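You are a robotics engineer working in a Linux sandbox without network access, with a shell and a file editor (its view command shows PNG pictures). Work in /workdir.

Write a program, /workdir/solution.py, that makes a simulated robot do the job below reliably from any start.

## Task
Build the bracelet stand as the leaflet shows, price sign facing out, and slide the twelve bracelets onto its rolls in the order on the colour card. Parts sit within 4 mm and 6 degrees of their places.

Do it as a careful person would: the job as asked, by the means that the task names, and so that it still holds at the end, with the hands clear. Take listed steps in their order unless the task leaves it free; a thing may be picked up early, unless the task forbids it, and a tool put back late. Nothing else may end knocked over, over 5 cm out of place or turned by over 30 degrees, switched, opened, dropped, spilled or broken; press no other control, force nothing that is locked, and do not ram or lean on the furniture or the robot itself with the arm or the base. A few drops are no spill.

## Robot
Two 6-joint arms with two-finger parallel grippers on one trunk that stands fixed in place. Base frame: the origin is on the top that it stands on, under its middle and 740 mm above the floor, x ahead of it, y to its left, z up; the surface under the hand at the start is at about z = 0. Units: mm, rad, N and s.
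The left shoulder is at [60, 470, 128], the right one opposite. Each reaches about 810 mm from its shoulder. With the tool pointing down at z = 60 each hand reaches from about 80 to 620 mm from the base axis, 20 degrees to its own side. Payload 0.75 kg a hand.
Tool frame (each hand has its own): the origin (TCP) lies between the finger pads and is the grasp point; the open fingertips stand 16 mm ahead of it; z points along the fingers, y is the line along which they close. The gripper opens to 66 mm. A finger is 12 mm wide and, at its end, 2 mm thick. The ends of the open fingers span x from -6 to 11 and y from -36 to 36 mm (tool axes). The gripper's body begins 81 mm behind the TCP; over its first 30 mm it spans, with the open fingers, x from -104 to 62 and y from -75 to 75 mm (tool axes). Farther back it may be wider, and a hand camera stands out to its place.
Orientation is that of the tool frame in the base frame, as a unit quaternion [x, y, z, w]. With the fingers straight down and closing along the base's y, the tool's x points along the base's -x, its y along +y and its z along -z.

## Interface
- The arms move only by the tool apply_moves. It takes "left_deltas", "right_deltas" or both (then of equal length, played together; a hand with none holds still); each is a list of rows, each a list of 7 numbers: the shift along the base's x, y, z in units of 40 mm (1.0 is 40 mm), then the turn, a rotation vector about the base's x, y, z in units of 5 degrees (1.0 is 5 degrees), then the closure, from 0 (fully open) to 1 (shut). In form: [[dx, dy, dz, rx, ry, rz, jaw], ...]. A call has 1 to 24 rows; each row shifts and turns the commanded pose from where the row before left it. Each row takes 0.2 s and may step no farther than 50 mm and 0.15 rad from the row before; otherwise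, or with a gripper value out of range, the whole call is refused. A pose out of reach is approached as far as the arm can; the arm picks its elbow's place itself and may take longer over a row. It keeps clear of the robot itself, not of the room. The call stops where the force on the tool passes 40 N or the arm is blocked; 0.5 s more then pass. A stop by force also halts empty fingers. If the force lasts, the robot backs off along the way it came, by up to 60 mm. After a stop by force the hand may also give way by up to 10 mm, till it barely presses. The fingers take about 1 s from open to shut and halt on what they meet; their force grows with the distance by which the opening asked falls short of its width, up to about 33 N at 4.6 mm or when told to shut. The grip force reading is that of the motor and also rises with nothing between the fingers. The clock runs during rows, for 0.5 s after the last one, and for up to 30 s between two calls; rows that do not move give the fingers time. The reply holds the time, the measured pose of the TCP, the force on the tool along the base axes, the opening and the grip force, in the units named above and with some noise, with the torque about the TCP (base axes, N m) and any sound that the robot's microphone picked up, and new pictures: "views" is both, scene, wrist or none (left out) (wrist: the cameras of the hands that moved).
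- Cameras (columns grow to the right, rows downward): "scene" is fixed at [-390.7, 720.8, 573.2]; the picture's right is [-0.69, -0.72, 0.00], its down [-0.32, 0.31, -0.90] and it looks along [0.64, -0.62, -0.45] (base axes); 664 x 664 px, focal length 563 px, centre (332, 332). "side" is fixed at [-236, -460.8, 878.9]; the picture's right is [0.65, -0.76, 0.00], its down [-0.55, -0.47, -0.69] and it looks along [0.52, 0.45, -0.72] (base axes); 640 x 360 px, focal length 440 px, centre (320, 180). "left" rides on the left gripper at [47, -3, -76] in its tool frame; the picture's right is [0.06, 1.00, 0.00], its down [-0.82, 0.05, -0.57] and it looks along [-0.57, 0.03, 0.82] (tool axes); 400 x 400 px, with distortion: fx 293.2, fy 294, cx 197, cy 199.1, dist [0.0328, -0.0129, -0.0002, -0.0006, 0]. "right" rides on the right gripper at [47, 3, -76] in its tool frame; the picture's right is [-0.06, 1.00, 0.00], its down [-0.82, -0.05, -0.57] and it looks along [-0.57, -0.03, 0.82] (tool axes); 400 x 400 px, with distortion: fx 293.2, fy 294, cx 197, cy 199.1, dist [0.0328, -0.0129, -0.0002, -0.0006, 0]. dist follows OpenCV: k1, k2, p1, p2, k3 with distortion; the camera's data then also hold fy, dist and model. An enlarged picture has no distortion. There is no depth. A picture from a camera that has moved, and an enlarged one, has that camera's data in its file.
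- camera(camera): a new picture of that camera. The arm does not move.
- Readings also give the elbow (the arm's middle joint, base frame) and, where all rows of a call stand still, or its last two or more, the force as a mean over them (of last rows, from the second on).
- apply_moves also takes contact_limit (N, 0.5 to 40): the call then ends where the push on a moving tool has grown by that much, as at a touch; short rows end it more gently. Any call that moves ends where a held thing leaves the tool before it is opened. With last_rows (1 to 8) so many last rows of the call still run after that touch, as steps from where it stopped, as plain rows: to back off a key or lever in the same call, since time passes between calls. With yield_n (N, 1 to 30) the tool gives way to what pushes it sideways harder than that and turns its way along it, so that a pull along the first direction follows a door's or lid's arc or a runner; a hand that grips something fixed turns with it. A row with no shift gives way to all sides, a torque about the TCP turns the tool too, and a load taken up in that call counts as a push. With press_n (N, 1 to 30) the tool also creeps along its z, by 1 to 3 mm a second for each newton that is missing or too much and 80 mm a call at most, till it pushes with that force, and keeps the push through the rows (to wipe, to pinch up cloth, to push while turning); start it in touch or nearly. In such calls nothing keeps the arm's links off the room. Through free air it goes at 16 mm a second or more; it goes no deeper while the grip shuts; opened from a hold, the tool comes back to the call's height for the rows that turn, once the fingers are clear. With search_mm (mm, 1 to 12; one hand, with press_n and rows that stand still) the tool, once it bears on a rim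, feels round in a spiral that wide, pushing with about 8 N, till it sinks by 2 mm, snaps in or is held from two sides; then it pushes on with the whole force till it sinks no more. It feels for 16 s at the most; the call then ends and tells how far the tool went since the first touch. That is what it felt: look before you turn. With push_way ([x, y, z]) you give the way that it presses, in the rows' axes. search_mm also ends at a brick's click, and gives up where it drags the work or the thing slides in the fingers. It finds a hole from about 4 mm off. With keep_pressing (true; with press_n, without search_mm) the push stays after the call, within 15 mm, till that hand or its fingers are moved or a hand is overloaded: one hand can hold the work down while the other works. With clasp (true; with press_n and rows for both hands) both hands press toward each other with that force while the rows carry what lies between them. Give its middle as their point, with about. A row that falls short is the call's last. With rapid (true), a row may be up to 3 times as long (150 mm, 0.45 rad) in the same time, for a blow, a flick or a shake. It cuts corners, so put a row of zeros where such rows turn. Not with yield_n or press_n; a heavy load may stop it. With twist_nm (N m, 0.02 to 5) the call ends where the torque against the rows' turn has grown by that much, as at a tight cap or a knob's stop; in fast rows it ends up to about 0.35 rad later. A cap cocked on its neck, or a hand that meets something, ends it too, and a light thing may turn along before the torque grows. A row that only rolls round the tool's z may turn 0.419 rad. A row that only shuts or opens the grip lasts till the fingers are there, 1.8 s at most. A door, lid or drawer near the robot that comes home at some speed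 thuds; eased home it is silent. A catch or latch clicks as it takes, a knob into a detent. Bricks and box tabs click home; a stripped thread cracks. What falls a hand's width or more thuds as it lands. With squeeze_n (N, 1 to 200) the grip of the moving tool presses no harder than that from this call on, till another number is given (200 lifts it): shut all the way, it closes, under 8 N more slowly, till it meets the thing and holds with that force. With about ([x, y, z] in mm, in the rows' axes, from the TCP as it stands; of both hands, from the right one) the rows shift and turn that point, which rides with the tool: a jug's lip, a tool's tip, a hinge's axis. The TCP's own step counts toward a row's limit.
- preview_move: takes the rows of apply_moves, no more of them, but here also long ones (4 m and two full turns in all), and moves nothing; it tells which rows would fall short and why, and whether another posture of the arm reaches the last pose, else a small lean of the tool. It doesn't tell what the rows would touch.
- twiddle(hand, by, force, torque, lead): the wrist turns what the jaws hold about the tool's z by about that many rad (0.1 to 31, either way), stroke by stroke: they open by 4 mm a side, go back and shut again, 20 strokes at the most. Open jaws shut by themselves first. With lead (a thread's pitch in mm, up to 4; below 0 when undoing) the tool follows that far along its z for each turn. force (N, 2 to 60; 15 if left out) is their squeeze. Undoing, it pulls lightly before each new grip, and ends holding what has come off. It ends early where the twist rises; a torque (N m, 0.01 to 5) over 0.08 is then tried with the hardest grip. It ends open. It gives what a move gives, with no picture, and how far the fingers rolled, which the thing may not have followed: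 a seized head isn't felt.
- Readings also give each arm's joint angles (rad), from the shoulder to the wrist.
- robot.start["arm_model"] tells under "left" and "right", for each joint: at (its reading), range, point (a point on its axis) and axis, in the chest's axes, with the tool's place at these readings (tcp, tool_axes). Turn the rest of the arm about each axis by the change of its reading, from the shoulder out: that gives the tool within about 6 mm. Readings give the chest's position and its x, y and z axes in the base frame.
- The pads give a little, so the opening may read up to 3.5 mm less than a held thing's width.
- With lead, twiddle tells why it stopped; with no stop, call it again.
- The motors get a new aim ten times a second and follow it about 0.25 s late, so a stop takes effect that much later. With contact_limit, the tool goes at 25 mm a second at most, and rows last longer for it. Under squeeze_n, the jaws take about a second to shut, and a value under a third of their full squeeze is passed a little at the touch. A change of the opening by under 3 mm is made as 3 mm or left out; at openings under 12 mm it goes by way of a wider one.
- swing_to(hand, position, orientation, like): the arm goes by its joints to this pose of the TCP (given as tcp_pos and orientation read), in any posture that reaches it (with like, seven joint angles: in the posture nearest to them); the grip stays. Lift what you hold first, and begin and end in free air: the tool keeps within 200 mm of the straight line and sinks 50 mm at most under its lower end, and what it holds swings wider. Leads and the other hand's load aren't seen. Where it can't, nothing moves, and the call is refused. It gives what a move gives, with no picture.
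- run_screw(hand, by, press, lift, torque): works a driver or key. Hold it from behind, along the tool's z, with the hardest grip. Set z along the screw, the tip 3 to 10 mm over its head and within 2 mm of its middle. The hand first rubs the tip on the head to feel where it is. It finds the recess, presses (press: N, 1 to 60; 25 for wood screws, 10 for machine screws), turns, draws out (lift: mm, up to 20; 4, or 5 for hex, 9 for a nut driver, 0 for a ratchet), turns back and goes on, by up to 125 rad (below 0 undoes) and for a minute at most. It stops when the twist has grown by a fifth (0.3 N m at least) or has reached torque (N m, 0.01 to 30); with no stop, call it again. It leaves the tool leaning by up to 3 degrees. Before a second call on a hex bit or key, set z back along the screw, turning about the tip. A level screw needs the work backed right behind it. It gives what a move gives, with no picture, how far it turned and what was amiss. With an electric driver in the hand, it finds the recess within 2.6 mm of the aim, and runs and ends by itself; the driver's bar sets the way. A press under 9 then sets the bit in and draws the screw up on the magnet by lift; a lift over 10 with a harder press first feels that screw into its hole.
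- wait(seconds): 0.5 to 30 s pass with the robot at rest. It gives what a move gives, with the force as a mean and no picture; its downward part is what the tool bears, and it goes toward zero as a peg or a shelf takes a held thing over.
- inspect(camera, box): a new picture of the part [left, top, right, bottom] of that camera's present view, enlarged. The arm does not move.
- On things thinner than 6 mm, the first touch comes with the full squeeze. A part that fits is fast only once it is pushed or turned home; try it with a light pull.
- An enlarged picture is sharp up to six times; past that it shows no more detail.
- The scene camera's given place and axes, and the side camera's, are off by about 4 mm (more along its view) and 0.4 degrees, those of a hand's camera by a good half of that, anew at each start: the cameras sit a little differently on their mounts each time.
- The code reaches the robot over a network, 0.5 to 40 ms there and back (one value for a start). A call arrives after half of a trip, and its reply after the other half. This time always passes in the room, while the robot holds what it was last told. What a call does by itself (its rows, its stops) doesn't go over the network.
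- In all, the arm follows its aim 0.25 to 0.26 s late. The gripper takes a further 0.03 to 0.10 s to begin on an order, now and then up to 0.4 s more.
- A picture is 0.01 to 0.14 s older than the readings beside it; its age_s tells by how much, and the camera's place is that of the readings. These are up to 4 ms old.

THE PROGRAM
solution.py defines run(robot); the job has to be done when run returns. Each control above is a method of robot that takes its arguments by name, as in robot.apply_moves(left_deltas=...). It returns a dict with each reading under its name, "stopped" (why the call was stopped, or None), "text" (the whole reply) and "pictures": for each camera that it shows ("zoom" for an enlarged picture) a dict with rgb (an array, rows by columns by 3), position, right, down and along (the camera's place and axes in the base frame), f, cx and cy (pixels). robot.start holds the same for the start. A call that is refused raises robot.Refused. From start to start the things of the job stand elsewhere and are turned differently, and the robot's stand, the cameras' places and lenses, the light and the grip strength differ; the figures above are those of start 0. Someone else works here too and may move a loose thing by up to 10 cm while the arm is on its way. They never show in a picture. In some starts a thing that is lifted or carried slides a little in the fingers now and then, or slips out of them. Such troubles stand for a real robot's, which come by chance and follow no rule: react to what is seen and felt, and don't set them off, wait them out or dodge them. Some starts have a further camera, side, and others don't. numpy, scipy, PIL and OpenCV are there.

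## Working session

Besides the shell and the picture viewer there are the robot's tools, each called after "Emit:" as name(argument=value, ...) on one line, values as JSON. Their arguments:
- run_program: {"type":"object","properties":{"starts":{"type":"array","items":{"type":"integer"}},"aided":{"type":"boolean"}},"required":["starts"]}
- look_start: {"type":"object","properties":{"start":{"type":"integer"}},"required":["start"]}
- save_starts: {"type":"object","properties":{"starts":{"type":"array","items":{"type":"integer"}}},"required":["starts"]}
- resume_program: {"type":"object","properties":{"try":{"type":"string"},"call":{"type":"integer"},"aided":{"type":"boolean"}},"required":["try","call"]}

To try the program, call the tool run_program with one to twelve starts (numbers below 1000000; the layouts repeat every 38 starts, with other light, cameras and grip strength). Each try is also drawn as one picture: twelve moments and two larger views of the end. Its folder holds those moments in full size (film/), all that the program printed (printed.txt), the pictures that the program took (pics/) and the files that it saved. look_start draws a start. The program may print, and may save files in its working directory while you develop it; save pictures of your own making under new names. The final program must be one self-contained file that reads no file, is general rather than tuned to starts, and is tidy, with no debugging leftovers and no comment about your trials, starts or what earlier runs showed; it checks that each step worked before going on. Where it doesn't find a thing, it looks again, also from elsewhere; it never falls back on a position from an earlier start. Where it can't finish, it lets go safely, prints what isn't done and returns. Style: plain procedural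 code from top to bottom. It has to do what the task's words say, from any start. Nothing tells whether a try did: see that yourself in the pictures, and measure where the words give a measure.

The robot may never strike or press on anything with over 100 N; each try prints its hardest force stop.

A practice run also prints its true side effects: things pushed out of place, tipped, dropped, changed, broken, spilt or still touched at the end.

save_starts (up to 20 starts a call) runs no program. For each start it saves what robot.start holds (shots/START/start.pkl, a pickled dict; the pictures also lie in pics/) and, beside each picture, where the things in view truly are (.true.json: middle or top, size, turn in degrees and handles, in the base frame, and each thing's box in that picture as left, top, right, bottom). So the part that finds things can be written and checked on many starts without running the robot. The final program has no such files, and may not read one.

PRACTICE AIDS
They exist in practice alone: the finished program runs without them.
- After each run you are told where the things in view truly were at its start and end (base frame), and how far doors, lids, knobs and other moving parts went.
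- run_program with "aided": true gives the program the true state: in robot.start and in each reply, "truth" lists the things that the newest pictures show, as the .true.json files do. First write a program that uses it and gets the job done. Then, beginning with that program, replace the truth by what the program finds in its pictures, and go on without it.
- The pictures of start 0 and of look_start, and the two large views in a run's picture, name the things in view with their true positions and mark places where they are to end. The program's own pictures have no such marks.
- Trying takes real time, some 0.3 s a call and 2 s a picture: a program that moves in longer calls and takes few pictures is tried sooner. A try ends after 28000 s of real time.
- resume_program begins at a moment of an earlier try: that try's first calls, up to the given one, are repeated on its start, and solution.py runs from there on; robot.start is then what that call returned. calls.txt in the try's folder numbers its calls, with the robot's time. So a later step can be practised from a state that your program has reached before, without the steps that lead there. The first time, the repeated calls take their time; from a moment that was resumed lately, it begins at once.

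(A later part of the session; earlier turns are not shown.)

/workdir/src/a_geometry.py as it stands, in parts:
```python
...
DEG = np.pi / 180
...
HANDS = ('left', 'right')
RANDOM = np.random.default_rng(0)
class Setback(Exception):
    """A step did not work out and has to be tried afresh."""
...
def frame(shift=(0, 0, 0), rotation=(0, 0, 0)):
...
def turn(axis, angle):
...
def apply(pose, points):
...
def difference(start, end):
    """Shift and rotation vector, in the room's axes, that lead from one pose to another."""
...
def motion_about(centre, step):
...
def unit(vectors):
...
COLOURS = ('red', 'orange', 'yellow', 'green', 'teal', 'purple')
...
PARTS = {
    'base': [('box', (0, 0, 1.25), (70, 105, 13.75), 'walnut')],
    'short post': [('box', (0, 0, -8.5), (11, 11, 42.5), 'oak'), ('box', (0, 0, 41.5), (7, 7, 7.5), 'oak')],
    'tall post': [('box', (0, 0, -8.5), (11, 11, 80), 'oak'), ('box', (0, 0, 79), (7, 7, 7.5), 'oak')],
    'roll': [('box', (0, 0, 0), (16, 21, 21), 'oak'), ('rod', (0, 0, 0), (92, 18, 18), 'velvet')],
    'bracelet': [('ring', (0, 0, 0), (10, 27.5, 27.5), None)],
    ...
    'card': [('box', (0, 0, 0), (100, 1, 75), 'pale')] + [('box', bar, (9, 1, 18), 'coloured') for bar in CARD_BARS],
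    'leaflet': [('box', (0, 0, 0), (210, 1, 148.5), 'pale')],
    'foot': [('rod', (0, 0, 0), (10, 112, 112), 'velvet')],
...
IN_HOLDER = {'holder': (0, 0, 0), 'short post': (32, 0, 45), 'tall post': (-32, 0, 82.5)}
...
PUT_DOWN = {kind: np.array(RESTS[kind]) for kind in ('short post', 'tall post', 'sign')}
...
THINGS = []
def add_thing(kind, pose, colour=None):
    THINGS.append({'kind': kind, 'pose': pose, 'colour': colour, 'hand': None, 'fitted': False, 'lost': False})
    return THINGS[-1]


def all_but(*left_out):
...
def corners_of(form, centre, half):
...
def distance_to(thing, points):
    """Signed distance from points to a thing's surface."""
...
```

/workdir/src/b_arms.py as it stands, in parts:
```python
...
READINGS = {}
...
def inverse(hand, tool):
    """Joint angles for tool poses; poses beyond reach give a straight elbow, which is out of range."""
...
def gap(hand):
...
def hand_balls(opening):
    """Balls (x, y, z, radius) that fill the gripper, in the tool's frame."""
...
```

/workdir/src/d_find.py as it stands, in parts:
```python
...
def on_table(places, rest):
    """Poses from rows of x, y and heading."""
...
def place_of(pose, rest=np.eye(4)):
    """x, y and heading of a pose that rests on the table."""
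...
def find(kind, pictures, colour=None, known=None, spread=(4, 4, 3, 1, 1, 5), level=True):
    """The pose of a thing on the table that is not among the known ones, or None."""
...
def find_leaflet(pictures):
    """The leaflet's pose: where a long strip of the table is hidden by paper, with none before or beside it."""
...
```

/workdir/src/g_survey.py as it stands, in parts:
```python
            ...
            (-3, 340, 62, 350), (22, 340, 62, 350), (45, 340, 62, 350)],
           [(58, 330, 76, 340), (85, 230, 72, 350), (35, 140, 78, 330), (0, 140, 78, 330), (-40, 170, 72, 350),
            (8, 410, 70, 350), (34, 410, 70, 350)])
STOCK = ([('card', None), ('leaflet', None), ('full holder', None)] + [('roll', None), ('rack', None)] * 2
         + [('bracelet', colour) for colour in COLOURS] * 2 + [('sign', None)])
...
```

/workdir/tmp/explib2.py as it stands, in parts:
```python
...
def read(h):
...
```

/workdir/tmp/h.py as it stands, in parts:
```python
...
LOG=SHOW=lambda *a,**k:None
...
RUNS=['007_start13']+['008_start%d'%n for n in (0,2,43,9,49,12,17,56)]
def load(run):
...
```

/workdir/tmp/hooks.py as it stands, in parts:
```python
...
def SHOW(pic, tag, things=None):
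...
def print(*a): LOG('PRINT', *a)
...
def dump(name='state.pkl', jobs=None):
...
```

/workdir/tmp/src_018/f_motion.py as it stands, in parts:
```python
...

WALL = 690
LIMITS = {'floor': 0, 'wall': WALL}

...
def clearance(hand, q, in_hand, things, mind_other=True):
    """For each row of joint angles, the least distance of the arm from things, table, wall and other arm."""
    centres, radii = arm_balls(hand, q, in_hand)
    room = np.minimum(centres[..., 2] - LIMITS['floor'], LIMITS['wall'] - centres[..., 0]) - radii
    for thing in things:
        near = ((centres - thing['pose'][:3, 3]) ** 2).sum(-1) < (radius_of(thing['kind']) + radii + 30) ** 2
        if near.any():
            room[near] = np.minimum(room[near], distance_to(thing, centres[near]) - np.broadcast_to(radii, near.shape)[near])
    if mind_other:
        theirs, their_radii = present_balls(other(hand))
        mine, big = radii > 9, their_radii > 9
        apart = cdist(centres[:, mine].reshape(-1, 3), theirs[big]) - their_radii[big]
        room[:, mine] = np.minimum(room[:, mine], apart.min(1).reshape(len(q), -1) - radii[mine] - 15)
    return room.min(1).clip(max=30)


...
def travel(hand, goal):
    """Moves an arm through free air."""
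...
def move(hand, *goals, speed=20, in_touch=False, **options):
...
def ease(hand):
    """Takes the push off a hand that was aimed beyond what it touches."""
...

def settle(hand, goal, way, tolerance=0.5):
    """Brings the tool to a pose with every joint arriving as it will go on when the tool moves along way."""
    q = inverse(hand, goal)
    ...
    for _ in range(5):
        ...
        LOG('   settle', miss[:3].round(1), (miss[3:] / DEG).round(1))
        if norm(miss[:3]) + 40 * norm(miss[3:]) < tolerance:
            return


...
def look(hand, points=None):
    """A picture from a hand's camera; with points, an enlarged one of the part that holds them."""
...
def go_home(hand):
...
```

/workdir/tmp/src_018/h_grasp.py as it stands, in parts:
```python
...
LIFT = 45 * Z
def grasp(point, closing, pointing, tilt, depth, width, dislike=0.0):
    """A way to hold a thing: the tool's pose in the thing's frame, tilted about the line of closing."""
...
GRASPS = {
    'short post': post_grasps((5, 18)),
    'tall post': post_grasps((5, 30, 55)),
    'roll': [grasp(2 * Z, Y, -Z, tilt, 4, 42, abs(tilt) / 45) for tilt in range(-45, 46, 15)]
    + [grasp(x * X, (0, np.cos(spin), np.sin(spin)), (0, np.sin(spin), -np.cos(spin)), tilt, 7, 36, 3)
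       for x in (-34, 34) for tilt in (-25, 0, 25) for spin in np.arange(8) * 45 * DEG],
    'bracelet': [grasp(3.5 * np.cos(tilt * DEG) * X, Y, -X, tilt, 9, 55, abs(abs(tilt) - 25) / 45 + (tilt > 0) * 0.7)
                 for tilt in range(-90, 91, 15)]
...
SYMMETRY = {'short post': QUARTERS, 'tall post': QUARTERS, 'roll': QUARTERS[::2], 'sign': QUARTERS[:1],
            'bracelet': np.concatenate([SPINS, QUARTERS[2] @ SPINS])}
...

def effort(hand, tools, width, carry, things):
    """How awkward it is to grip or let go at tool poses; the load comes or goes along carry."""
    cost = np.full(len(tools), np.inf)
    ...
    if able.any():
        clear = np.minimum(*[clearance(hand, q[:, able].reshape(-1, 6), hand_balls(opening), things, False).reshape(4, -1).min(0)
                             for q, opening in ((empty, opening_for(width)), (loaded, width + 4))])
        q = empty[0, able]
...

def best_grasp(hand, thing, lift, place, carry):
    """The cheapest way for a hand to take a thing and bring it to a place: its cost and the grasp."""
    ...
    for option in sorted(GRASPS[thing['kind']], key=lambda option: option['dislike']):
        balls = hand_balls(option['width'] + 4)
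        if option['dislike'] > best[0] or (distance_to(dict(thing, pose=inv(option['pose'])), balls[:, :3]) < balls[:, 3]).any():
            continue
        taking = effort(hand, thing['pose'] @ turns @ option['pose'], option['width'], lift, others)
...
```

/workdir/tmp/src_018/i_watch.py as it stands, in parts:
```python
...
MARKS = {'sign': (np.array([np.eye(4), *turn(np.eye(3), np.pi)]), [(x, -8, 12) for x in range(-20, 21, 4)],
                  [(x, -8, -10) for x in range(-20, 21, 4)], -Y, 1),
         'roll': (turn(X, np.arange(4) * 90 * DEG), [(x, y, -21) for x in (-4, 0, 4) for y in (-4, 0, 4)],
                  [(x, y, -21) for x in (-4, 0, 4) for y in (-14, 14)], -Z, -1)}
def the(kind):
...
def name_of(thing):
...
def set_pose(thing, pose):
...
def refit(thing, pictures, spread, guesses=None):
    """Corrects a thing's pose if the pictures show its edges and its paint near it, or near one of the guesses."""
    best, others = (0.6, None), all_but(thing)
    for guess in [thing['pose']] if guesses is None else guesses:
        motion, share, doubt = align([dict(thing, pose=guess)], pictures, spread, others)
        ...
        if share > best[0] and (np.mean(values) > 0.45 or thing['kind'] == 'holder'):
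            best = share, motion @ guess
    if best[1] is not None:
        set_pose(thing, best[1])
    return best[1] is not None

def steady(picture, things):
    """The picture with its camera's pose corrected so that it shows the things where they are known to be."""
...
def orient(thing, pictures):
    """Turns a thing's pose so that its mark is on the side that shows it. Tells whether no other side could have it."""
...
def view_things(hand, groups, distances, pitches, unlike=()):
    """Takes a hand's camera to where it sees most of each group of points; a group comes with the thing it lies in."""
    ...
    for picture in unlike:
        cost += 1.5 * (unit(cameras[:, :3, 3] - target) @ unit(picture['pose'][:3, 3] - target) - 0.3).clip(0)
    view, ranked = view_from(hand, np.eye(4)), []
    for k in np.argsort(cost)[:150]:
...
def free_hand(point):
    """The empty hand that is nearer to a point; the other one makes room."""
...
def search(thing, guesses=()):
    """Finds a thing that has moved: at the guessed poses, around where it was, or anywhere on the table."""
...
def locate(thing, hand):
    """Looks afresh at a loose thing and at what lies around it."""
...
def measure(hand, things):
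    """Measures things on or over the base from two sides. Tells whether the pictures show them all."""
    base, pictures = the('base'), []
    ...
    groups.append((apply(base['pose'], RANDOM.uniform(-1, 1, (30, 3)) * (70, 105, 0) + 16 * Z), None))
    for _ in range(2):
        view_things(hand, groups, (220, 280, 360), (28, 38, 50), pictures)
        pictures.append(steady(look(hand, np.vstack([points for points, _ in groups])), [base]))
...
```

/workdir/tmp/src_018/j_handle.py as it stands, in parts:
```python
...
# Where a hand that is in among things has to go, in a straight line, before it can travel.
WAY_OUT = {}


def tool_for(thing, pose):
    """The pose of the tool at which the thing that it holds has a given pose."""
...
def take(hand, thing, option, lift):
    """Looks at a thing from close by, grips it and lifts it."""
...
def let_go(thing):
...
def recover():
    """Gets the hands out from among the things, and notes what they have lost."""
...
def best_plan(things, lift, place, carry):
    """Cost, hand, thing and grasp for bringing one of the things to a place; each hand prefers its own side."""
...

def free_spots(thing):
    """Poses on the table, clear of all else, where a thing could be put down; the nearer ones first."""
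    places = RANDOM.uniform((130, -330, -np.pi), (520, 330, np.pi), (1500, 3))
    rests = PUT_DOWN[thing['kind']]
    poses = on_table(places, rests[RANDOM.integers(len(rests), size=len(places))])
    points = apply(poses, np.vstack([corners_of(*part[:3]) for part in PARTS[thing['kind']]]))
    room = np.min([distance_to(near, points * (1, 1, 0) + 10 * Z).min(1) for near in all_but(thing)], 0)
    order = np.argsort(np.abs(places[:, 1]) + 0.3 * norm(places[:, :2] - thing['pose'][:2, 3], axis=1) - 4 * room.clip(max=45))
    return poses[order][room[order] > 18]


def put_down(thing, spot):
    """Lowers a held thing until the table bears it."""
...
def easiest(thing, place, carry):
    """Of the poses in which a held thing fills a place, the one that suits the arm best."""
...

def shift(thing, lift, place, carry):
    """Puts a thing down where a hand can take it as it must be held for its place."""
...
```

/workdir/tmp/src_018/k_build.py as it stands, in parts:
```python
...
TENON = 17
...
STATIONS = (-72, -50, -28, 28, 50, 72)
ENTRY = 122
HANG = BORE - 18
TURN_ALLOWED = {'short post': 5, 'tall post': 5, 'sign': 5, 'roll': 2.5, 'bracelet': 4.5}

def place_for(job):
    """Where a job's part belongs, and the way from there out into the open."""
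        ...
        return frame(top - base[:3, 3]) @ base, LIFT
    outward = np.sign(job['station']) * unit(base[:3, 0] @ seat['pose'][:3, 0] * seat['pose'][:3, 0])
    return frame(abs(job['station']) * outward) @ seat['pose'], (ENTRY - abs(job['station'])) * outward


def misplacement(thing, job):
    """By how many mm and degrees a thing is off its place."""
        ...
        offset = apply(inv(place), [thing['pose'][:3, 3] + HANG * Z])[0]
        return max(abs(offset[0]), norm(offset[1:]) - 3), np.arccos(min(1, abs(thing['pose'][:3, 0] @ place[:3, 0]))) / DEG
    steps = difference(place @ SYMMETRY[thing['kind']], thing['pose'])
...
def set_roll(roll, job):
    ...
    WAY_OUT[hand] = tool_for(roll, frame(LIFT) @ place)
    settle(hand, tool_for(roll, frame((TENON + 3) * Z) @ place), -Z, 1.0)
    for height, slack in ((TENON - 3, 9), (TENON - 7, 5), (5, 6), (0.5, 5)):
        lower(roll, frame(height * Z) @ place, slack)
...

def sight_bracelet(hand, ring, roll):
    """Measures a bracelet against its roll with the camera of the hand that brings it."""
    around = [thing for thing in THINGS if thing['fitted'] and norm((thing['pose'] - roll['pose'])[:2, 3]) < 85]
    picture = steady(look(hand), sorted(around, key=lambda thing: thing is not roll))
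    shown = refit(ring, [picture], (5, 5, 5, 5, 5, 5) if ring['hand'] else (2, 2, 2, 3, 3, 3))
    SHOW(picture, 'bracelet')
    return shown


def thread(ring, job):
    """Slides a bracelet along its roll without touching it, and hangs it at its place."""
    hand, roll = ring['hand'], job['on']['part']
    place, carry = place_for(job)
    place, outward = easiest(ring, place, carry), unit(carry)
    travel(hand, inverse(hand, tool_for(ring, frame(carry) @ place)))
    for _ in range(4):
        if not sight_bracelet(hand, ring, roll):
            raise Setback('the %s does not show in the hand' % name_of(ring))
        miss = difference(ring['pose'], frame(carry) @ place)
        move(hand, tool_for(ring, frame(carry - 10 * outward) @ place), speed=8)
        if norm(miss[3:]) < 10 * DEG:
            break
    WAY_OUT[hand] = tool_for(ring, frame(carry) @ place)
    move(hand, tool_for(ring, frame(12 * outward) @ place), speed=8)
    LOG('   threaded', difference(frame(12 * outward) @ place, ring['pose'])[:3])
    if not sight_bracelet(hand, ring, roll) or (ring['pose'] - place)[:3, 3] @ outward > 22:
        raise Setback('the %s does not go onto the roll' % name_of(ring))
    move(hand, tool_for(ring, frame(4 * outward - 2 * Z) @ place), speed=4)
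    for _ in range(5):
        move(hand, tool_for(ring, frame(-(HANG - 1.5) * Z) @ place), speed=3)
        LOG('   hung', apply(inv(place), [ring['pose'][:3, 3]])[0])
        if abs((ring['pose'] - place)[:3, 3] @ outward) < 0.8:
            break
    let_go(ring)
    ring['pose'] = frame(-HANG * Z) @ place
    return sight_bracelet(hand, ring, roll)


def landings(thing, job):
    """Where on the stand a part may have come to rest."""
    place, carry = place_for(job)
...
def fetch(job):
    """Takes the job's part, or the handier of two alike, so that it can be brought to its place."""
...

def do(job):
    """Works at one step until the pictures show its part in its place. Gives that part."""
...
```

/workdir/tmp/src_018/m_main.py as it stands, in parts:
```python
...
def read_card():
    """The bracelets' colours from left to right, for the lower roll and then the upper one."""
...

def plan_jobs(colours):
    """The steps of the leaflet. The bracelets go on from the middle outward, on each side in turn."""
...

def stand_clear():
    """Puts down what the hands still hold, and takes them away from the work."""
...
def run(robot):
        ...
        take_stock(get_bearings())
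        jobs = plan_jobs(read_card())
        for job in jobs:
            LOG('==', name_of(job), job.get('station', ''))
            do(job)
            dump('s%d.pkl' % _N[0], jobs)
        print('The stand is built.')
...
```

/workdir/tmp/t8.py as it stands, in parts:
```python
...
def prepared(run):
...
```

View /workdir/tmp/a.png

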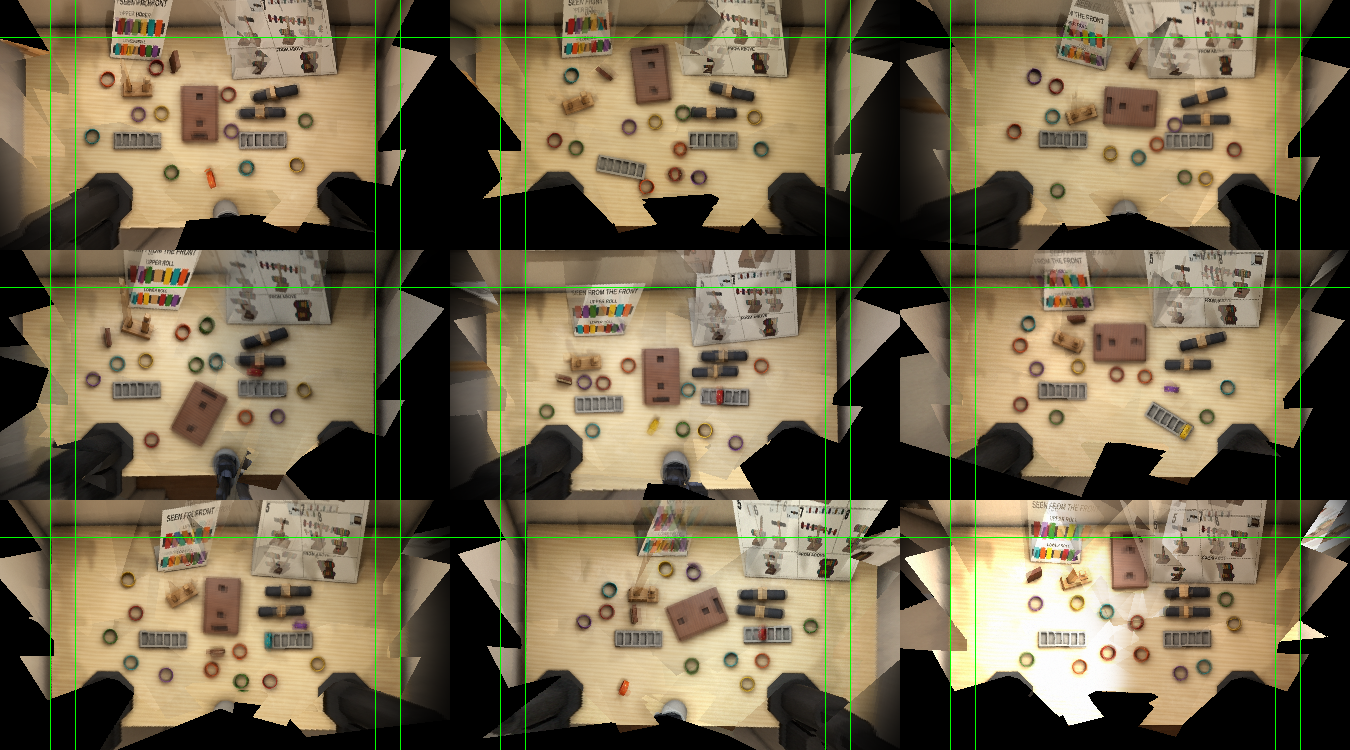

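```bash
cd /workdir; python3 - <<'E'
p='src/f_motion.py'; s=open(p).read()
s=s.replace("WALL = 690\n","WALL, SIDE_WALLS = 690, 660\n")
s=s.replace("""    room = np.minimum(centres[..., 2] - LIMITS['floor'], LIMITS['wall'] - centres[..., 0]) - radii
""","""    x, y, z = np.moveaxis(centres, -1, 0)
    room = np.min([z - LIMITS['floor'], LIMITS['wall'] - x, SIDE_WALLS - np.abs(y)], 0) - radii
""")
open(p,'w').write(s)
p='src/g_survey.py'; s=open(p).read()
s=s.replace("(-40, 170, 72, 350)","(-22, 170, 72, 350)")
open(p,'w').write(s)
p='src/a_geometry.py'; s=open(p).read()
s=s.replace("'leaflet': [('box', (0, 0, 0), (210, 1, 148.5), 'pale')],","'leaflet': [('box', (0, 25, 0), (212, 26, 148.5), 'pale')],")
open(p,'w').write(s)
p='src/h_grasp.py'; s=open(p).read()
s=s.replace("""        clear = np.minimum(*[clearance(hand, q[:, able].reshape(-1, 6), hand_balls(opening), things, False).reshape(4, -1).min(0)
""","""        clear = np.minimum(*[clearance(hand, q[:, able].reshape(-1, 6), padded_balls(opening), things, False).reshape(4, -1).min(0)
""")
s=s.replace("def effort(","""def padded_balls(opening):
    \"\"\"The gripper's balls, grown by how far each strays when the hand is tilted to right what it holds.\"\"\"
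    balls = hand_balls(opening)
    balls[:, 3] += 0.06 * (norm(balls[:, :3], axis=1) - 40).clip(0)
    return balls


def effort(""")
open(p,'w').write(s)
E
cd tmp; cat > t9.py <<'E'
from t8 import *
def stocked(run):
    f='/workdir/tmp/stock_%s.pkl'%run; P=prepared(run)
    if not os.path.exists(f):
        for kind,colour in STOCK:
            pose=find_leaflet(P) if kind=='leaflet' else find(kind,P,colour)
            if pose is None: print('MISSING',run,kind,colour); continue
            for part,place in IN_HOLDER.items() if kind=='full holder' else [(kind,(0,0,0))]: add_thing(part,pose@frame(place),colour)
        pickle.dump(THINGS,open(f,'wb'))
    THINGS[:]=pickle.load(open(f,'rb')); return P
def awk(pose):
    base=the('base'); old=base['pose']; base['pose']=pose
    things=[t for t in THINGS if t['kind'] not in PUT_DOWN]; out=[]
    for job in plan_jobs(COLOURS*2):
        place,carry=place_for(job); job['part']={'kind':job['kind'],'pose':place if job['kind']!='bracelet' else frame(-HANG*Z)@place}
        if abs(job.get('station',28))==28:
            G=[g for g in GRASPS[job['kind']] if g['dislike']<2]; best=(np.inf,'-')
            for w in {g['width'] for g in G}:
                Gw=[g for g in G if g['width']==w]; sym=SYMMETRY[job['kind']][:24] if job['kind']!='bracelet' else SYMMETRY['bracelet'][::2]
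                tools=(place@sym)[:,None]@np.array([g['pose'] for g in Gw])
                for hand in HANDS:
                    c=(effort(hand,tools.reshape(-1,4,4),w,carry,things).reshape(len(sym),-1)+[g['dislike'] for g in Gw]).min()
                    best=min(best,(c,hand[0]))
            out.append(best)
        things=things+[job['part']]
    base['pose']=old
    return out
if __name__=='__main__':
    for run in RUNS:
        stocked(run); t0=time.time(); a=awk(the('base')['pose'])
        print(run,(place_of(the('base')['pose'])*(1,1,1/DEG)).round(),' '.join('%.1f%s'%x for x in a),'%.1fs'%(time.time()-t0))
E
python3 t9.py
```

```text
007_start13 [396. 103. -90.] 0.4l 0.3l 0.8l 1.0r 0.4l 1.4l 0.8l 1.0r 0.8l 0.3s
008_start0 [550.  98.  96.] 1.4l 3.1l 5.0l 0.9l 0.3l 1.5l 0.9r 0.8l inf- 0.2s
008_start2 [421. -20. 177.] 0.3r 1.5l 3.4r 0.8l 0.3r 1.1r 2.3r 0.8r 0.7l 0.3s
008_start43 [199. 105.  62.] 0.4l 0.3l 1.3r 0.7l 0.4l 0.5l 1.5l 0.7l 2.3l 0.4s
008_start9 [344.  56. -89.] 0.3r 0.3l 0.8l 1.0r 0.4l 1.1l 0.8l 0.8r 0.8l 0.4s
008_start49 [479.  22. 180.] 0.4l 1.5l 3.8l 0.8l 0.4r 2.2r 5.0r 0.8r 0.8l 0.3s
008_start12 [426.  14. -93.] 0.3r 1.0r 0.8l 0.8r 1.3r inf- 0.8l 0.8r 0.7l 0.3s
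008_start17 [393. -87.  23.] 0.4r 0.5r 0.9r 2.0r 0.3l 1.0r 0.8r 1.7l 0.8r 0.3s
008_start56 [601. -14.  92.] inf- inf- inf- 3.5l 1.7r inf- 0.9r 0.9l inf- 0.1s
```

```bash
cd /workdir; awk -F'[][]' '$2>=350 && $2<=472' runs/018_start13/out.txt | cut -c1-130 | grep -v "find " | grep -v "view" | awk '!/refit (rack|holder|sign|[a-z]* bracelet)/' | head -90
```

```text
[350]    camera [ 0.    2.99  0.06 -1.6  -1.41 -3.9 ] share 0.72 doubt 0.80
[350]    off by 1.5 mm 3.6 deg
[350] == tall post 
[354]    refit tall post [-0.45 -0.06  0.7   0.02 -0.24  0.78] share 0.95 paint 0.95 doubt 0.92
[357]    refit tall post [ 0.69 -0.04  0.56 -0.26 -0.27  0.01] share 1.00 paint 0.98 doubt 0.50
[360]    at grasp [0.86 0.41 0.17] dislike 0.0
[361]    gripped 21.0 24.6
[365]    camera [ 0.29  2.6   0.03 -0.1  -0.53 -0.28] share 0.99 doubt 0.32
[367]    camera [-1.17  2.74  0.25  0.   -0.37 -0.  ] share 0.95 doubt 0.46
[369]    refit tall post [-0.41 -3.67 -0.09  0.85 -0.08 -0.2 ] share 0.94 paint 0.99 doubt 0.13
[371]    settle [-0.2  0.   2.6] [ 0.  -0.  -0.1]
[372]    settle [ 0.1 -0.9  1.4] [-0.3 -0.1 -0. ]
[373]    settle [0.  0.7 0.3] [ 0.1 -0.1  0.1]
[374]    lower [ 0.77 -0.98  1.11 -0.13 -0.11  0.05] [0.3, -1.7, 0.6]
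[375]    lower [ 3.53  2.74  1.35 -0.   -0.6   0.23] [1.9, -0.9, 0.9]
[377]    lower [-0.51 -0.72 -1.18 -0.04 -0.   -0.34] [4.8, -3.0, 1.0]
[378]    lower [-0.37 -0.6   1.16 -0.23 -0.04  0.13] [0.1, -1.0, -0.7]
[379]    lower [-0.43 -0.64  1.97 -0.31  0.05  0.03] [1.0, -2.4, 0.9]
[383]    camera [ 0.36  1.07  1.14 -0.09 -0.34  0.16] share 0.96 doubt 0.26
[386]    camera [-1.05  1.46  0.45 -0.28  0.12 -0.34] share 0.93 doubt 0.38
[387]    refit tall post [ 0.02  0.17  0.88 -0.04  0.05  0.59] share 0.96 paint 0.93 doubt 0.14
[387]    off by 0.9 mm 0.6 deg
[387] == roll 
[389]    refit roll [23.11 22.45  0.86 -0.   -0.04  3.21] share 1.00 paint 0.71 doubt 0.74
[389]    orient [ 0.   -0.35 -0.35  0.  ]
[389] PRINT Moving the roll to a handier spot.
[392]    refit roll [-0.86 -1.12  0.64 -0.22  0.57 -0.4 ] share 1.00 paint 0.83 doubt 0.37
[395]    at grasp [ 0.56 -0.62 -0.37] dislike 0.0
[396]    gripped 41.7 23.9
[409]    off by 379.1 mm 18.4 deg
[413]    refit roll [-1.93  0.12 -0.43  0.02  0.35  0.04] share 0.96 paint 0.90 doubt 0.47
[413]    orient [ 0.    0.   -0.35  0.  ]
[417]    refit roll [ 1.93 -2.39  0.76 -0.43 -0.27 -0.29] share 0.95 paint 0.90 doubt 0.80
[417]    orient [ 0.   -0.34 -0.35  0.  ]
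[421]    refit roll [-1.43  1.25 -0.79  0.76  0.03  0.21] share 0.98 paint 0.96 doubt 0.38
[424]    at grasp [ 0.68 -0.01  0.54] dislike 0.6666666666666666
[425]    gripped 41.7 24.2
[429]    camera [-1.32  3.61  0.74  0.01 -0.39 -0.33] share 0.98 doubt 0.36
[431]    camera [-0.67  3.6   0.97  0.06 -0.43 -0.4 ] share 0.99 doubt 0.36
[432]    refit tall post [ 0.09 -0.42 -0.33 -0.3   0.18 -0.79] share 0.93 paint 0.97 doubt 1.41
[432]    refit roll [ 2.14  1.03 -1.25  0.2  -0.13  0.59] share 0.99 paint 0.98 doubt 1.02
[432]    orient [0. 0. 0. 0.]
[434]    settle [ 1.  -0.8  0. ] [ 0.1 -0.1 -0.2]
[435]    settle [-0.5 -1.  -5.2] [ 0.2  0.5 -0. ]
[436]    settle [-0.6 -1.  -2. ] [ 0.2  0.5 -0.3]
[437]    settle [ 1.9 -0.1 -1.7] [-0.1 -0.4 -0.1]
[438]    settle [-0.8  1.8  4.1] [ 0.1 -0.1  0.1]
[439]    lower [ 1.1   0.13  2.18 -0.08 -0.11 -0.16] [7.4, -5.4, 5.7]
[440]    lower [-0.24 -0.24  5.92 -0.4  -0.63 -0.03] [6.3, -3.3, 6.7]
[441] PRINT Trying again: the roll does not go in
[441] SETBACK the roll does not go in
[448]    camera [-0.26  3.34 -0.9  -0.07 -0.64 -0.32] share 1.00 doubt 0.76
[451]    camera [ 1.57  1.92  0.86 -0.24  0.19 -0.26] share 1.00 doubt 1.30
[453]    refit tall post [-0.06 -0.65  0.91  0.59 -0.2  -0.18] share 0.93 paint 0.95 doubt 0.29
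[453]    refit roll [-2.55 -4.23  2.41  0.14 -0.73 -0.4 ] share 0.95 paint 0.80 doubt 0.26
[453]    orient [0. 0. 0. 0.]
[455]    settle [-1.4  1.   0.2] [ 0.2 -0.4 -0.1]
[456]    settle [-0.9 -1.3 -1.3] [-0.1  0.4 -0.2]
[457]    settle [ 0.2 -0.2 -2. ] [0.2 0.3 0.2]
[458]    settle [ 1.4 -0.1 -2.1] [ 0.  -0.1 -0.1]
[459]    settle [-0.7  0.6  1.9] [-0.1  0.2 -0.2]
[460]    lower [-0.29  0.12 -1.17  0.13  0.15  0.09] [-1.4, 1.5, -3.8]
[461]    lower [-0.4  -0.43  1.43 -0.12 -0.04 -0.2 ] [1.2, -1.0, -1.4]
[462]    lower [-0.95 -0.05 -3.37  0.08  0.32 -0.09] [5.1, -3.1, 0.3]
[463]    lower [ 0.06  0.35  1.33  0.07  0.09 -0.23] [5.8, -3.0, 0.3]
[467]    camera [-0.5   2.74  0.41  0.32 -0.   -0.19] share 0.99 doubt 0.32
[470]    camera [ 1.53  3.76  0.8  -0.44 -0.7  -0.17] share 0.97 doubt 0.48
[472]    refit tall post [0.23 0.54 0.   0.03 0.23 0.59] share 0.98 paint 0.94 doubt 3.00
[472]    refit roll [ 0.59  0.41 -1.04  0.08 -0.46 -0.36] share 0.99 paint 0.85 doubt 0.15
[472]    orient [ 0.   -0.31 -0.35  0.  ]
[472]    off by 1.0 mm 0.6 deg
[472] == green bracelet -28
```

```bash
cd /workdir/runs/018_start13; awk -F'[][]' '$2>=425 && $2<=472' out.txt | grep view | tr '\n' ' '; python3 /workdir/tmp/sheet.py /workdir/tmp/a.png 3 400 $(ls v*measure* | tail -6)
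```

```text
[432]    view 77 measure [432]    view 78 measure [453]    view 79 measure [453]    view 80 measure [472]    view 81 measure [472]    view 82 measure 
```

View /workdir/tmp/a.png

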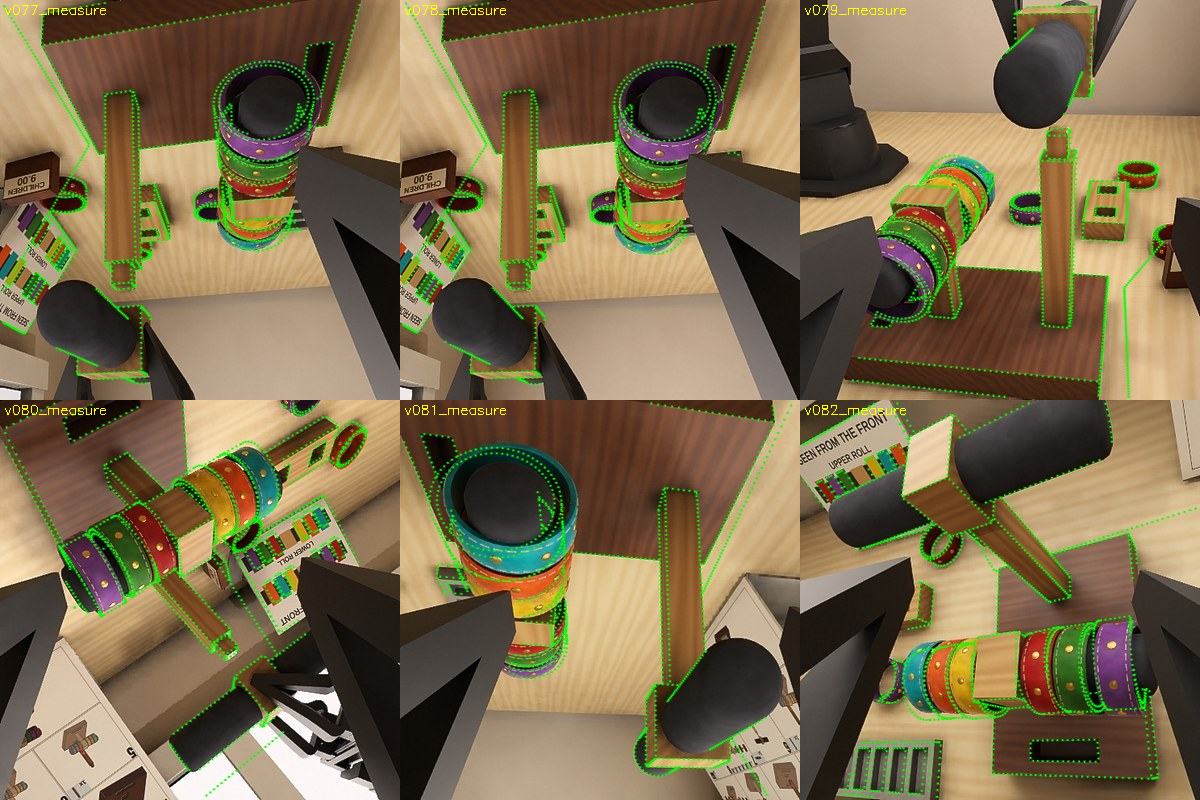

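```bash
cd /workdir; python3 - <<'E'
def sub(p,*pairs):
    s=open(p).read()
    for a,b in pairs:
        assert s.count(a)==1,(p,a,s.count(a)); s=s.replace(a,b)
    open(p,'w').write(s)
def cut(p,a,b,new):
    s=open(p).read(); i=s.index(a); j=s.index(b,i) if b else len(s); open(p,'w').write(s[:i]+new+s[j:])

sub('src/a_geometry.py',("'fitted': False, 'lost': False})","'fitted': False, 'lost': False, 'on': None})"))
sub('src/f_motion.py',("if norm(miss[:3]) + 40 * norm(miss[3:]) < tolerance:","if norm(np.cross(miss[:3], way)) + 0.15 * abs(miss[:3] @ way) + 40 * norm(miss[3:]) < tolerance:"),
 ("def settle(hand, goal, way, tolerance=0.5):","def settle(hand, goal, way, tolerance):"))
sub('src/h_grasp.py',
 ("""    + [grasp(x * X, (0, np.cos(spin), np.sin(spin)), (0, np.sin(spin), -np.cos(spin)), tilt, 7, 36, 3)
       for x in (-34, 34) for tilt in (-25, 0, 25) for spin in np.arange(8) * 45 * DEG],
""","""    + [grasp(x * X, (0, np.cos(spin), np.sin(spin)), (0, np.sin(spin), -np.cos(spin)), tilt, 8, 36, 2 + abs(tilt) / 200)
       for x in (-30, 30) for tilt in (-45, -25, 0, 25, 45) for spin in np.arange(16) * 22.5 * DEG],
"""))
sub('src/i_watch.py',
 ("""    best, others = (0.6, None), all_but(thing)
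""","""    best, others = (0.6, None, None), all_but(thing)
"""),
 ("""            best = share, motion @ guess
    if best[1] is not None:
        set_pose(thing, best[1])
""","""            best = share, motion @ guess, doubt
    if best[1] is not None:
        set_pose(thing, best[1])
        thing['doubt'] = best[2]
"""),
 ("""        cost += 1.5 * (unit(cameras[:, :3, 3] - target) @ unit(picture['pose'][:3, 3] - target) - 0.3).clip(0)
""","""        alike = unit(cameras[:, :3, 3] - target) @ unit(picture['pose'][:3, 3] - target)
        cost += np.interp(alike, (0.3, 0.8, 0.95), (0, 0.75, 3))
"""))
cut('src/i_watch.py',"    for _ in range(2):\n        view_things(hand, groups",None,'''    while len(pictures) < 4:
        view_things(hand, groups, (220, 280, 360), (20, 32, 45, 58), pictures)
        pictures.append(steady(look(hand, np.vstack([points for points, _ in groups])), [base]))
        shown = len(pictures) > 1 and all([refit(thing, pictures, (2, 2, 3, 1.5, 1.5, 3) if thing['hand'] is None
                                                 else (6, 6, 6, 5, 5, 4)) for thing in things])
        if shown and things[-1]['doubt'] < 0.5:
            break
    go_home(hand)
    if shown and things[-1]['kind'] in MARKS:
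        orient(things[-1], pictures)
    SHOW(pictures[0], 'measure')
    SHOW(pictures[-1], 'measure')
    return shown
''')
sub('src/i_watch.py',("from two sides. Tells","from two sides or more. Tells"))

cut('src/j_handle.py',"def free_spots",'def put_down','''def free_spots(thing):
    """Poses on the table, clear of all else, where a thing could be put down; the handier ones first."""
    places = RANDOM.uniform((110, -400, -np.pi), (520, 400, np.pi), (2500, 3))
    rests = PUT_DOWN[thing['kind']]
    poses = on_table(places, rests[RANDOM.integers(len(rests), size=len(places))])
    points = apply(poses, np.vstack([corners_of(*part[:3]) for part in PARTS[thing['kind']]]))
    room = np.min([distance_to(near, points * (1, 1, 0) + 10 * Z).min(1) for near in all_but(thing) + KEEP_FREE], 0)
    order = np.argsort(0.5 * np.abs(places[:, 1]) + 0.3 * norm(places[:, :2] - thing['pose'][:2, 3], axis=1) - 4 * room.clip(max=45))
    return poses[order][room[order] > 18]


''')
cut('src/j_handle.py',"def shift(",None,'''def shift(thing, lift, *destination):
    """Puts a thing down at a free spot; with a place and a way out, where a hand can take it as that needs."""
    print('Moving the', name_of(thing), 'to a handier spot.')
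    home, hand = thing['pose'], thing['hand']
    for spot in free_spots(thing)[:120]:
        plan = None if hand else best_plan([thing], lift, spot, LIFT)
        if easiest(thing, spot, LIFT) is not None if hand else plan[3]:
            thing['pose'] = spot
            usable = not destination or best_plan([thing], LIFT, *destination)[3]
            thing['pose'] = home
            if usable:
                if not hand:
                    take(plan[1], thing, plan[3], lift)
                if easiest(thing, spot, LIFT) is not None:
                    return put_down(thing, spot)
                raise Setback('the %s lies badly in the hand' % name_of(thing))
    raise Setback('the %s is out of reach' % name_of(thing))


def persist(step, task, complaint):
    """Repeats a step of a task until it tells that the task is done, and starts afresh after each setback."""
    for _ in range(24):
        try:
            if the('base')['lost']:
                search(the('base'))
            if step(task):
                return
        except Setback as setback:
            print('Trying again:', setback)
            recover()
    raise Setback(complaint)
''')
sub('src/j_handle.py',("WAY_OUT = {}\n","WAY_OUT = {}\n# Room on the table that the base is going to need.\nKEEP_FREE = []\n"))

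sub('src/k_build.py',
 ("""    outward = np.sign(job['station']) * unit(base[:3, 0] @ seat['pose'][:3, 0] * seat['pose'][:3, 0])
    return frame(abs(job['station']) * outward) @ seat['pose'], (ENTRY - abs(job['station'])) * outward
""","""    centre = seat['pose'][:3, 3] + job['station'] * base[:3, 0]
    return frame(centre - base[:3, 3]) @ base, (np.sign(job['station']) * ENTRY - job['station']) * base[:3, 0]
"""),
 ("return max(abs(offset[0]), norm(offset[1:]) - 3), np.arccos","return norm(offset * (1, 1, 0.3)), np.arccos"),
 ("frame((TENON + 3) * Z) @ place), -Z, 1.0)","frame((TENON + 5) * Z) @ place), -Z, 1.2)"),
 ("((TENON - 3, 9), (TENON - 7, 5), (5, 6), (0.5, 5))","((TENON, 12), (TENON - 4, 9), (TENON - 8, 6.5), (4, 7), (0.5, 6))"),
 ("'bracelet': 4.5}","'bracelet': 4}"))
cut('src/k_build.py',"def sight_bracelet","def landings",'''def sight_bracelet(hand, ring, roll):
    """Measures a bracelet against its roll, and the roll's heading, with the camera of the hand that brings it."""
    load = [roll] + [thing for thing in THINGS if thing['on'] is roll and thing['fitted']]
    unsteady = look(hand)
    picture = steady(unsteady, load)
    swing = motion_about(roll['pose'][:3, 3], difference(picture['pose'], unsteady['pose']) * (0, 0, 0, 0, 0, 1))
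    for item in load + [picture]:
        item['pose'] = swing @ item['pose']
    shown = refit(ring, [picture], (5, 5, 5, 5, 5, 5) if ring['hand'] else (2, 2, 2, 3, 3, 3))
    SHOW(picture, 'bracelet')
    return shown


def skew(roll):
    """The angle by which a roll's heading differs from the base's."""
    return (place_of(roll['pose'])[2] - place_of(the('base')['pose'])[2] + np.pi / 2) % np.pi - np.pi / 2


def thread(ring, job):
    """Slides a bracelet along its roll without touching it, and hangs it at its place."""
    hand, roll, station = ring['hand'], job['on']['part'], abs(job['station'])
    place, carry = place_for(job)
    place, outward = easiest(ring, place, carry), unit(carry)

    def on_roll(along, height=0):
        swing = motion_about(roll['pose'][:3, 3], np.r_[np.zeros(5), skew(roll)])
        return swing @ frame((along - station) * outward + height * Z) @ place

    def slide(along, speed, slack):
        move(hand, tool_for(ring, on_roll(along)), speed=speed)
        LOG('   slid', along, difference(on_roll(along), ring['pose'])[:3])
        if norm(difference(on_roll(along), ring['pose'])[:3]) > slack:
            raise Setback('the %s does not go onto the roll' % name_of(ring))

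    def sight():
        if not sight_bracelet(hand, ring, roll):
            raise Setback('the %s does not show in the hand' % name_of(ring))

    travel(hand, inverse(hand, tool_for(ring, on_roll(ENTRY))))
    for _ in range(4):
        sight()
        miss = difference(ring['pose'], on_roll(ENTRY))
        slide(ENTRY - 10, 8, 10)
        if norm(miss[3:]) < 10 * DEG:
            break
    WAY_OUT[hand] = tool_for(ring, on_roll(ENTRY))
    slide(ENTRY - 30, 5, 6.5)
    slide(max(STATIONS) + 6, 6, 6.5)
    sight()
    for _ in range(3):
        if abs(skew(roll)) > SKEW_ALLOWED:
            LOG('   straighten', skew(roll) / DEG)
            aside = -np.sign(skew(roll)) * HANG * np.cross(Z, outward)
            for _ in range(2):
                move(hand, tool_for(ring, frame((max(STATIONS) + 6 - station) * outward + aside) @ place), speed=2)
            move(hand, tool_for(ring, frame(-0.8 * aside) @ ring['pose']), speed=3)
            sight()
    if station < max(STATIONS):
        slide(station + 10, 8, 7)
        sight()
    for _ in range(5):
        move(hand, tool_for(ring, on_roll(station, 3 - HANG)), speed=3)
        LOG('   hung', difference(on_roll(station), ring['pose'])[:3])
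        if abs(difference(on_roll(station), ring['pose'])[:3] @ outward) < 0.8:
            break
    let_go(ring)
    ring.update(pose=on_roll(station, -HANG), on=roll)
    return sight_bracelet(hand, ring, roll)


''')
sub('src/k_build.py',("TURN_ALLOWED =","SKEW_ALLOWED = 1.5 * DEG\nTURN_ALLOWED ="))
cut('src/k_build.py',"def do(job)",None,'''def advance(job):
    """Does what comes next for a job. Tells whether the pictures show its part in its place."""
    thing = job.get('part')
    if thing and thing['lost']:
        search(thing, landings(thing, job))
    if not (thing and thing['hand']):
        if thing:
            off, turned = misplacement(thing, job)
            leeway = 0.3 * np.clip(job['tries'] - 1, 0, 4)
            LOG('   off by %.1f mm %.1f deg' % (off, turned))
            thing['fitted'] = off < 2.5 + leeway and turned < TURN_ALLOWED[thing['kind']] + leeway
            if thing['fitted']:
                return True
        fetch(job)
    elif easiest(thing, *place_for(job)) is None or job['tries'] >= job['regripped'] + 3:
        job['regripped'] = job['tries']
        shift(thing, LIFT, *place_for(job))
    else:
        job['tries'] += 1
        thing['lost'] = not {'roll': set_roll, 'bracelet': thread}.get(job['kind'], set_peg)(thing, job)
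    return False


def plan_jobs(colours):
    """The steps of the leaflet. The bracelets go on from the middle outward, on each side in turn."""
    jobs = []
    for level, kind in enumerate(('short post', 'tall post')):
        post = {'kind': kind}
        roll = {'kind': 'roll', 'on': post}
        jobs += [post, roll] + [{'kind': 'bracelet', 'colour': colours[6 * level + k], 'on': roll, 'station': STATIONS[k]}
                                for k in (2, 3, 1, 4, 0, 5)]
    jobs.append({'kind': 'sign'})
    for job in jobs:
        job.update(colour=job.get('colour'), tries=0, regripped=0)
    return jobs
''')
cut('src/m_main.py',"def plan_jobs","def stand_clear","")
sub('src/m_main.py',("            do(job)\n","            persist(advance, job, 'the %s could not be fitted' % name_of(job))\n"),
 ("        jobs = plan_jobs(read_card())\n","        jobs = plan_jobs(read_card())\n        dump('s%d.pkl' % _N[0], jobs)\n        persist(make_room, {'tows': 0}, 'the base could not be brought within reach')\n        dump('s%d.pkl' % _N[0], jobs)\n"))
E
cat > src/l_room.py <<'E'


# ---------------------------------------------------------------- bringing the base within reach

# The base is too heavy to lift; it is drawn along by a wall between one of its openings and its edge.
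# For each wall: its middle, the way outward and its thickness.
WALLS = ([((0, 90.9, 12), Y, 28.2), ((0, -99.4, 12), -Y, 11.2)]
         + [((side * 40.9, y, 12), side * X, 58.2) for side in (-1, 1) for y in (-35, 65)])
FOOTPRINT = np.array([(x, y, -5) for x in np.linspace(-70, 70, 9) for y in np.linspace(-105, 105, 13)
                      if abs(x) == 70 or abs(y) == 105])
FRICTION_RADIUS = 100
HANDY_PLACE = np.array([350, 0])
AWKWARD = 3.2


def awkwardness(pose):
    """The effort of the hardest step, were the stand built with its base at a pose."""
    base, worst = the('base'), 0
    home, base['pose'] = base['pose'], pose
    things = [thing for thing in THINGS if thing['kind'] not in PUT_DOWN or thing['kind'] == 'tall post']
    for job in plan_jobs(COLOURS * 2):
        place, carry = place_for(job)
        things = [thing for thing in things if thing['kind'] != job['kind'] or 'hand' not in thing]
        if abs(job.get('station', 0)) < 30:
            costs = []
            for width in {option['width'] for option in GRASPS[job['kind']] if option['dislike'] < 2.5}:
                options = [option for option in GRASPS[job['kind']] if option['width'] == width and
                           (option['pose'][2, 2] < -0.6 or job['kind'] != 'roll') and fits(job['kind'], option)]
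                tools = (place @ SYMMETRY[job['kind']])[:, None] @ np.array([option['pose'] for option in options])
                costs += [(effort(hand, tools.reshape(-1, 4, 4), width, carry, things).reshape(tools.shape[:2])
                           + [option['dislike'] for option in options]).min() for hand in HANDS]
            worst = max(worst, min(*costs, 20))
        job['part'] = {'kind': job['kind'], 'pose': place}
        things.append(job['part'])
    base['pose'] = home
    return worst


def towed(point, way, count):
    """Poses of the base, 10 mm apart, while a point of it is drawn along a line and the rest trails behind."""
    poses = [the('base')['pose']]
    for _ in range(count):
        pin = apply(poses[-1], [point])[0]
        lever = pin - poses[-1][:3, 3]
        swing = np.cross(lever, 10 * way)[2] / (lever @ lever + FRICTION_RADIUS ** 2)
        poses.append(motion_about(pin, np.r_[10 * way, 0, 0, swing]) @ poses[-1])
    return np.array(poses)


def in_path(poses):
    """The things that the base would touch on its way, or come close to if they are parts."""
    rooms = [(thing, distance_to(thing, apply(poses, FOOTPRINT)).min(1)) for thing in all_but(the('base'))]
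    return [thing for thing, room in rooms if room[1:].min() < min(18 if thing['kind'] in PUT_DOWN else 8, room[0] - 2)]


def plan_tow():
    """The best way to draw the base to where the stand is easier to build, or None if it is as well left."""
    base, candidates = the('base'), []
    best = awkwardness(base['pose']), None
    LOG('awkward', best[0])
    if best[0] < AWKWARD:
        return None
    for point, outward, width in WALLS:
        for angle in np.arange(-45, 46, 15) * DEG:
            path = towed(point, (base['pose'] @ turn(Z, angle))[:3, :3] @ outward, 28)
            for poses in (path[:count + 1] for count in range(4, 29, 4)):
                blocking, distance = in_path(poses), norm(poses[-1, :2, 3] - HANDY_PLACE)
                if all(thing['kind'] in ('bracelet', 'roll', 'sign') for thing in blocking):
                    trouble = 0.5 + 0.15 * len(blocking) + 0.015 * len(poses) + 0.4 * abs(angle)
                    candidates.append((trouble + distance / 100, trouble, poses, blocking, point, outward, width))
    for _, trouble, poses, blocking, point, outward, width in sorted(candidates, key=lambda entry: entry[0])[:40]:
        options = [grasp(point, side * outward, -Z, tilt, 10, width, abs(tilt) / 60) for side in (-1, 1) for tilt in range(-30, 31, 10)]
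        cost, hand, option = min(((effort(hand, poses[::4] @ option['pose'], width, 0 * Z, all_but(base, *blocking)).max()
                                   + option['dislike'], hand, option) for hand in HANDS for option in options), key=lambda way: way[0])
        cost = trouble + 0.2 * cost
        if cost < best[0] - 1:
            cost += awkwardness(poses[-1])
            LOG('  tow', point, place_of(poses[-1]) * (1, 1, 1 / DEG), hand, len(blocking), 'cost', cost)
            if cost < best[0]:
                best = cost, (hand, option, poses)
    return best[1]


def tow(hand, option, poses):
    base = the('base')
    take(hand, base, option, 0 * Z)
    try:
        move(hand, *tool_for(base, poses[1:] @ inv(poses[0]) @ base['pose']), speed=6, in_touch=True)
    finally:
        LOG('   towed', place_of(base['pose']) * (1, 1, 1 / DEG), place_of(poses[-1]) * (1, 1, 1 / DEG), READINGS[hand + '_ft_force'], gap(hand))
        base['lost'] = True
        ease(hand)
        let_go(base)


def make_room(task):
    """Does what comes next to bring the base within easy reach. Tells whether it can stay where it is."""
    for thing in THINGS:
        if thing['lost']:
            search(thing)
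    if not KEEP_FREE:
        task['plan'] = plan_tow() if task['tows'] < 4 else None
        if task['plan'] is None:
            return True
        KEEP_FREE.extend({'kind': 'base', 'pose': pose} for pose in task['plan'][2][::2])
    held = [thing for thing in THINGS if thing['hand']]
    blocking = held or [thing for thing in in_path(task['plan'][2]) if thing['kind'] in PUT_DOWN]
    if blocking:
        if not held:
            locate(blocking[0], free_hand(blocking[0]['pose'][:3, 3]))
        shift(blocking[0], LIFT)
    else:
        KEEP_FREE.clear()
        task['tows'] += 1
        tow(*task['plan'])
    return False
E
python3 - <<'E'
p='/workdir/src/h_grasp.py'; s=open(p).read()
s=s.replace('''        balls = hand_balls(option['width'] + 4)
        if option['dislike'] > best[0] or (distance_to(dict(thing, pose=inv(option['pose'])), balls[:, :3]) < balls[:, 3]).any():
''','''        if option['dislike'] > best[0] or not fits(thing['kind'], option):
''')
s=s.replace("def best_grasp(",'''def fits(kind, option):
    """Whether nothing but the pads touches a thing that is held in this way."""
    balls = hand_balls(option['width'] + 4)
    return (distance_to({'kind': kind, 'pose': inv(option['pose'])}, balls[:, :3]) > balls[:, 3]).all()


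def best_grasp(''')
open(p,'w').write(s)
E
cd tmp; cat > t10.py <<'E'
from t9 import *
import h
for run in RUNS:
    stocked(run); t0=time.time()
    for t in THINGS: t.setdefault('on',None)
    logs=[]; h.LOG=lambda *a:logs.append(a)
    plan=plan_tow()
    print(run,(place_of(the('base')['pose'])*(1,1,1/DEG)).round(),'awk %.1f'%logs[0][1],len(logs),'%.1fs'%(time.time()-t0),plan and (plan[0],plan[1]['width'],round(plan[1]['dislike']*60),(place_of(plan[2][-1])*(1,1,1/DEG)).round(),[name_of(t) for t in in_path(plan[2])],'%.1f'%awkwardness(plan[2][-1])))
E
python3 t10.py
```

```text
007_start13 [396. 103. -90.] awk 1.4 1 0.6s None
008_start0 [550.  98.  96.] awk 20.0 35 20.9s None
008_start2 [421. -20. 177.] awk 3.2 41 30.3s ('right', 58.2, 0, array([357., -31., 160.]), ['orange bracelet'], '1.8')
008_start43 [199. 105.  62.] awk 2.3 1 0.8s None
008_start9 [344.  56. -89.] awk 1.1 1 0.8s None
008_start49 [479.  22. 180.] awk 3.9 39 27.3s ('right', 58.2, 20, array([319.,  31., 138.]), ['red bracelet', 'orange bracelet', 'yellow bracelet'], '1.2')
008_start12 [426.  14. -93.] awk 2.7 1 0.5s None
008_start17 [393. -87.  23.] awk 2.0 1 0.5s None
008_start56 [601. -14.  92.] awk 20.0 34 16.5s None
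```

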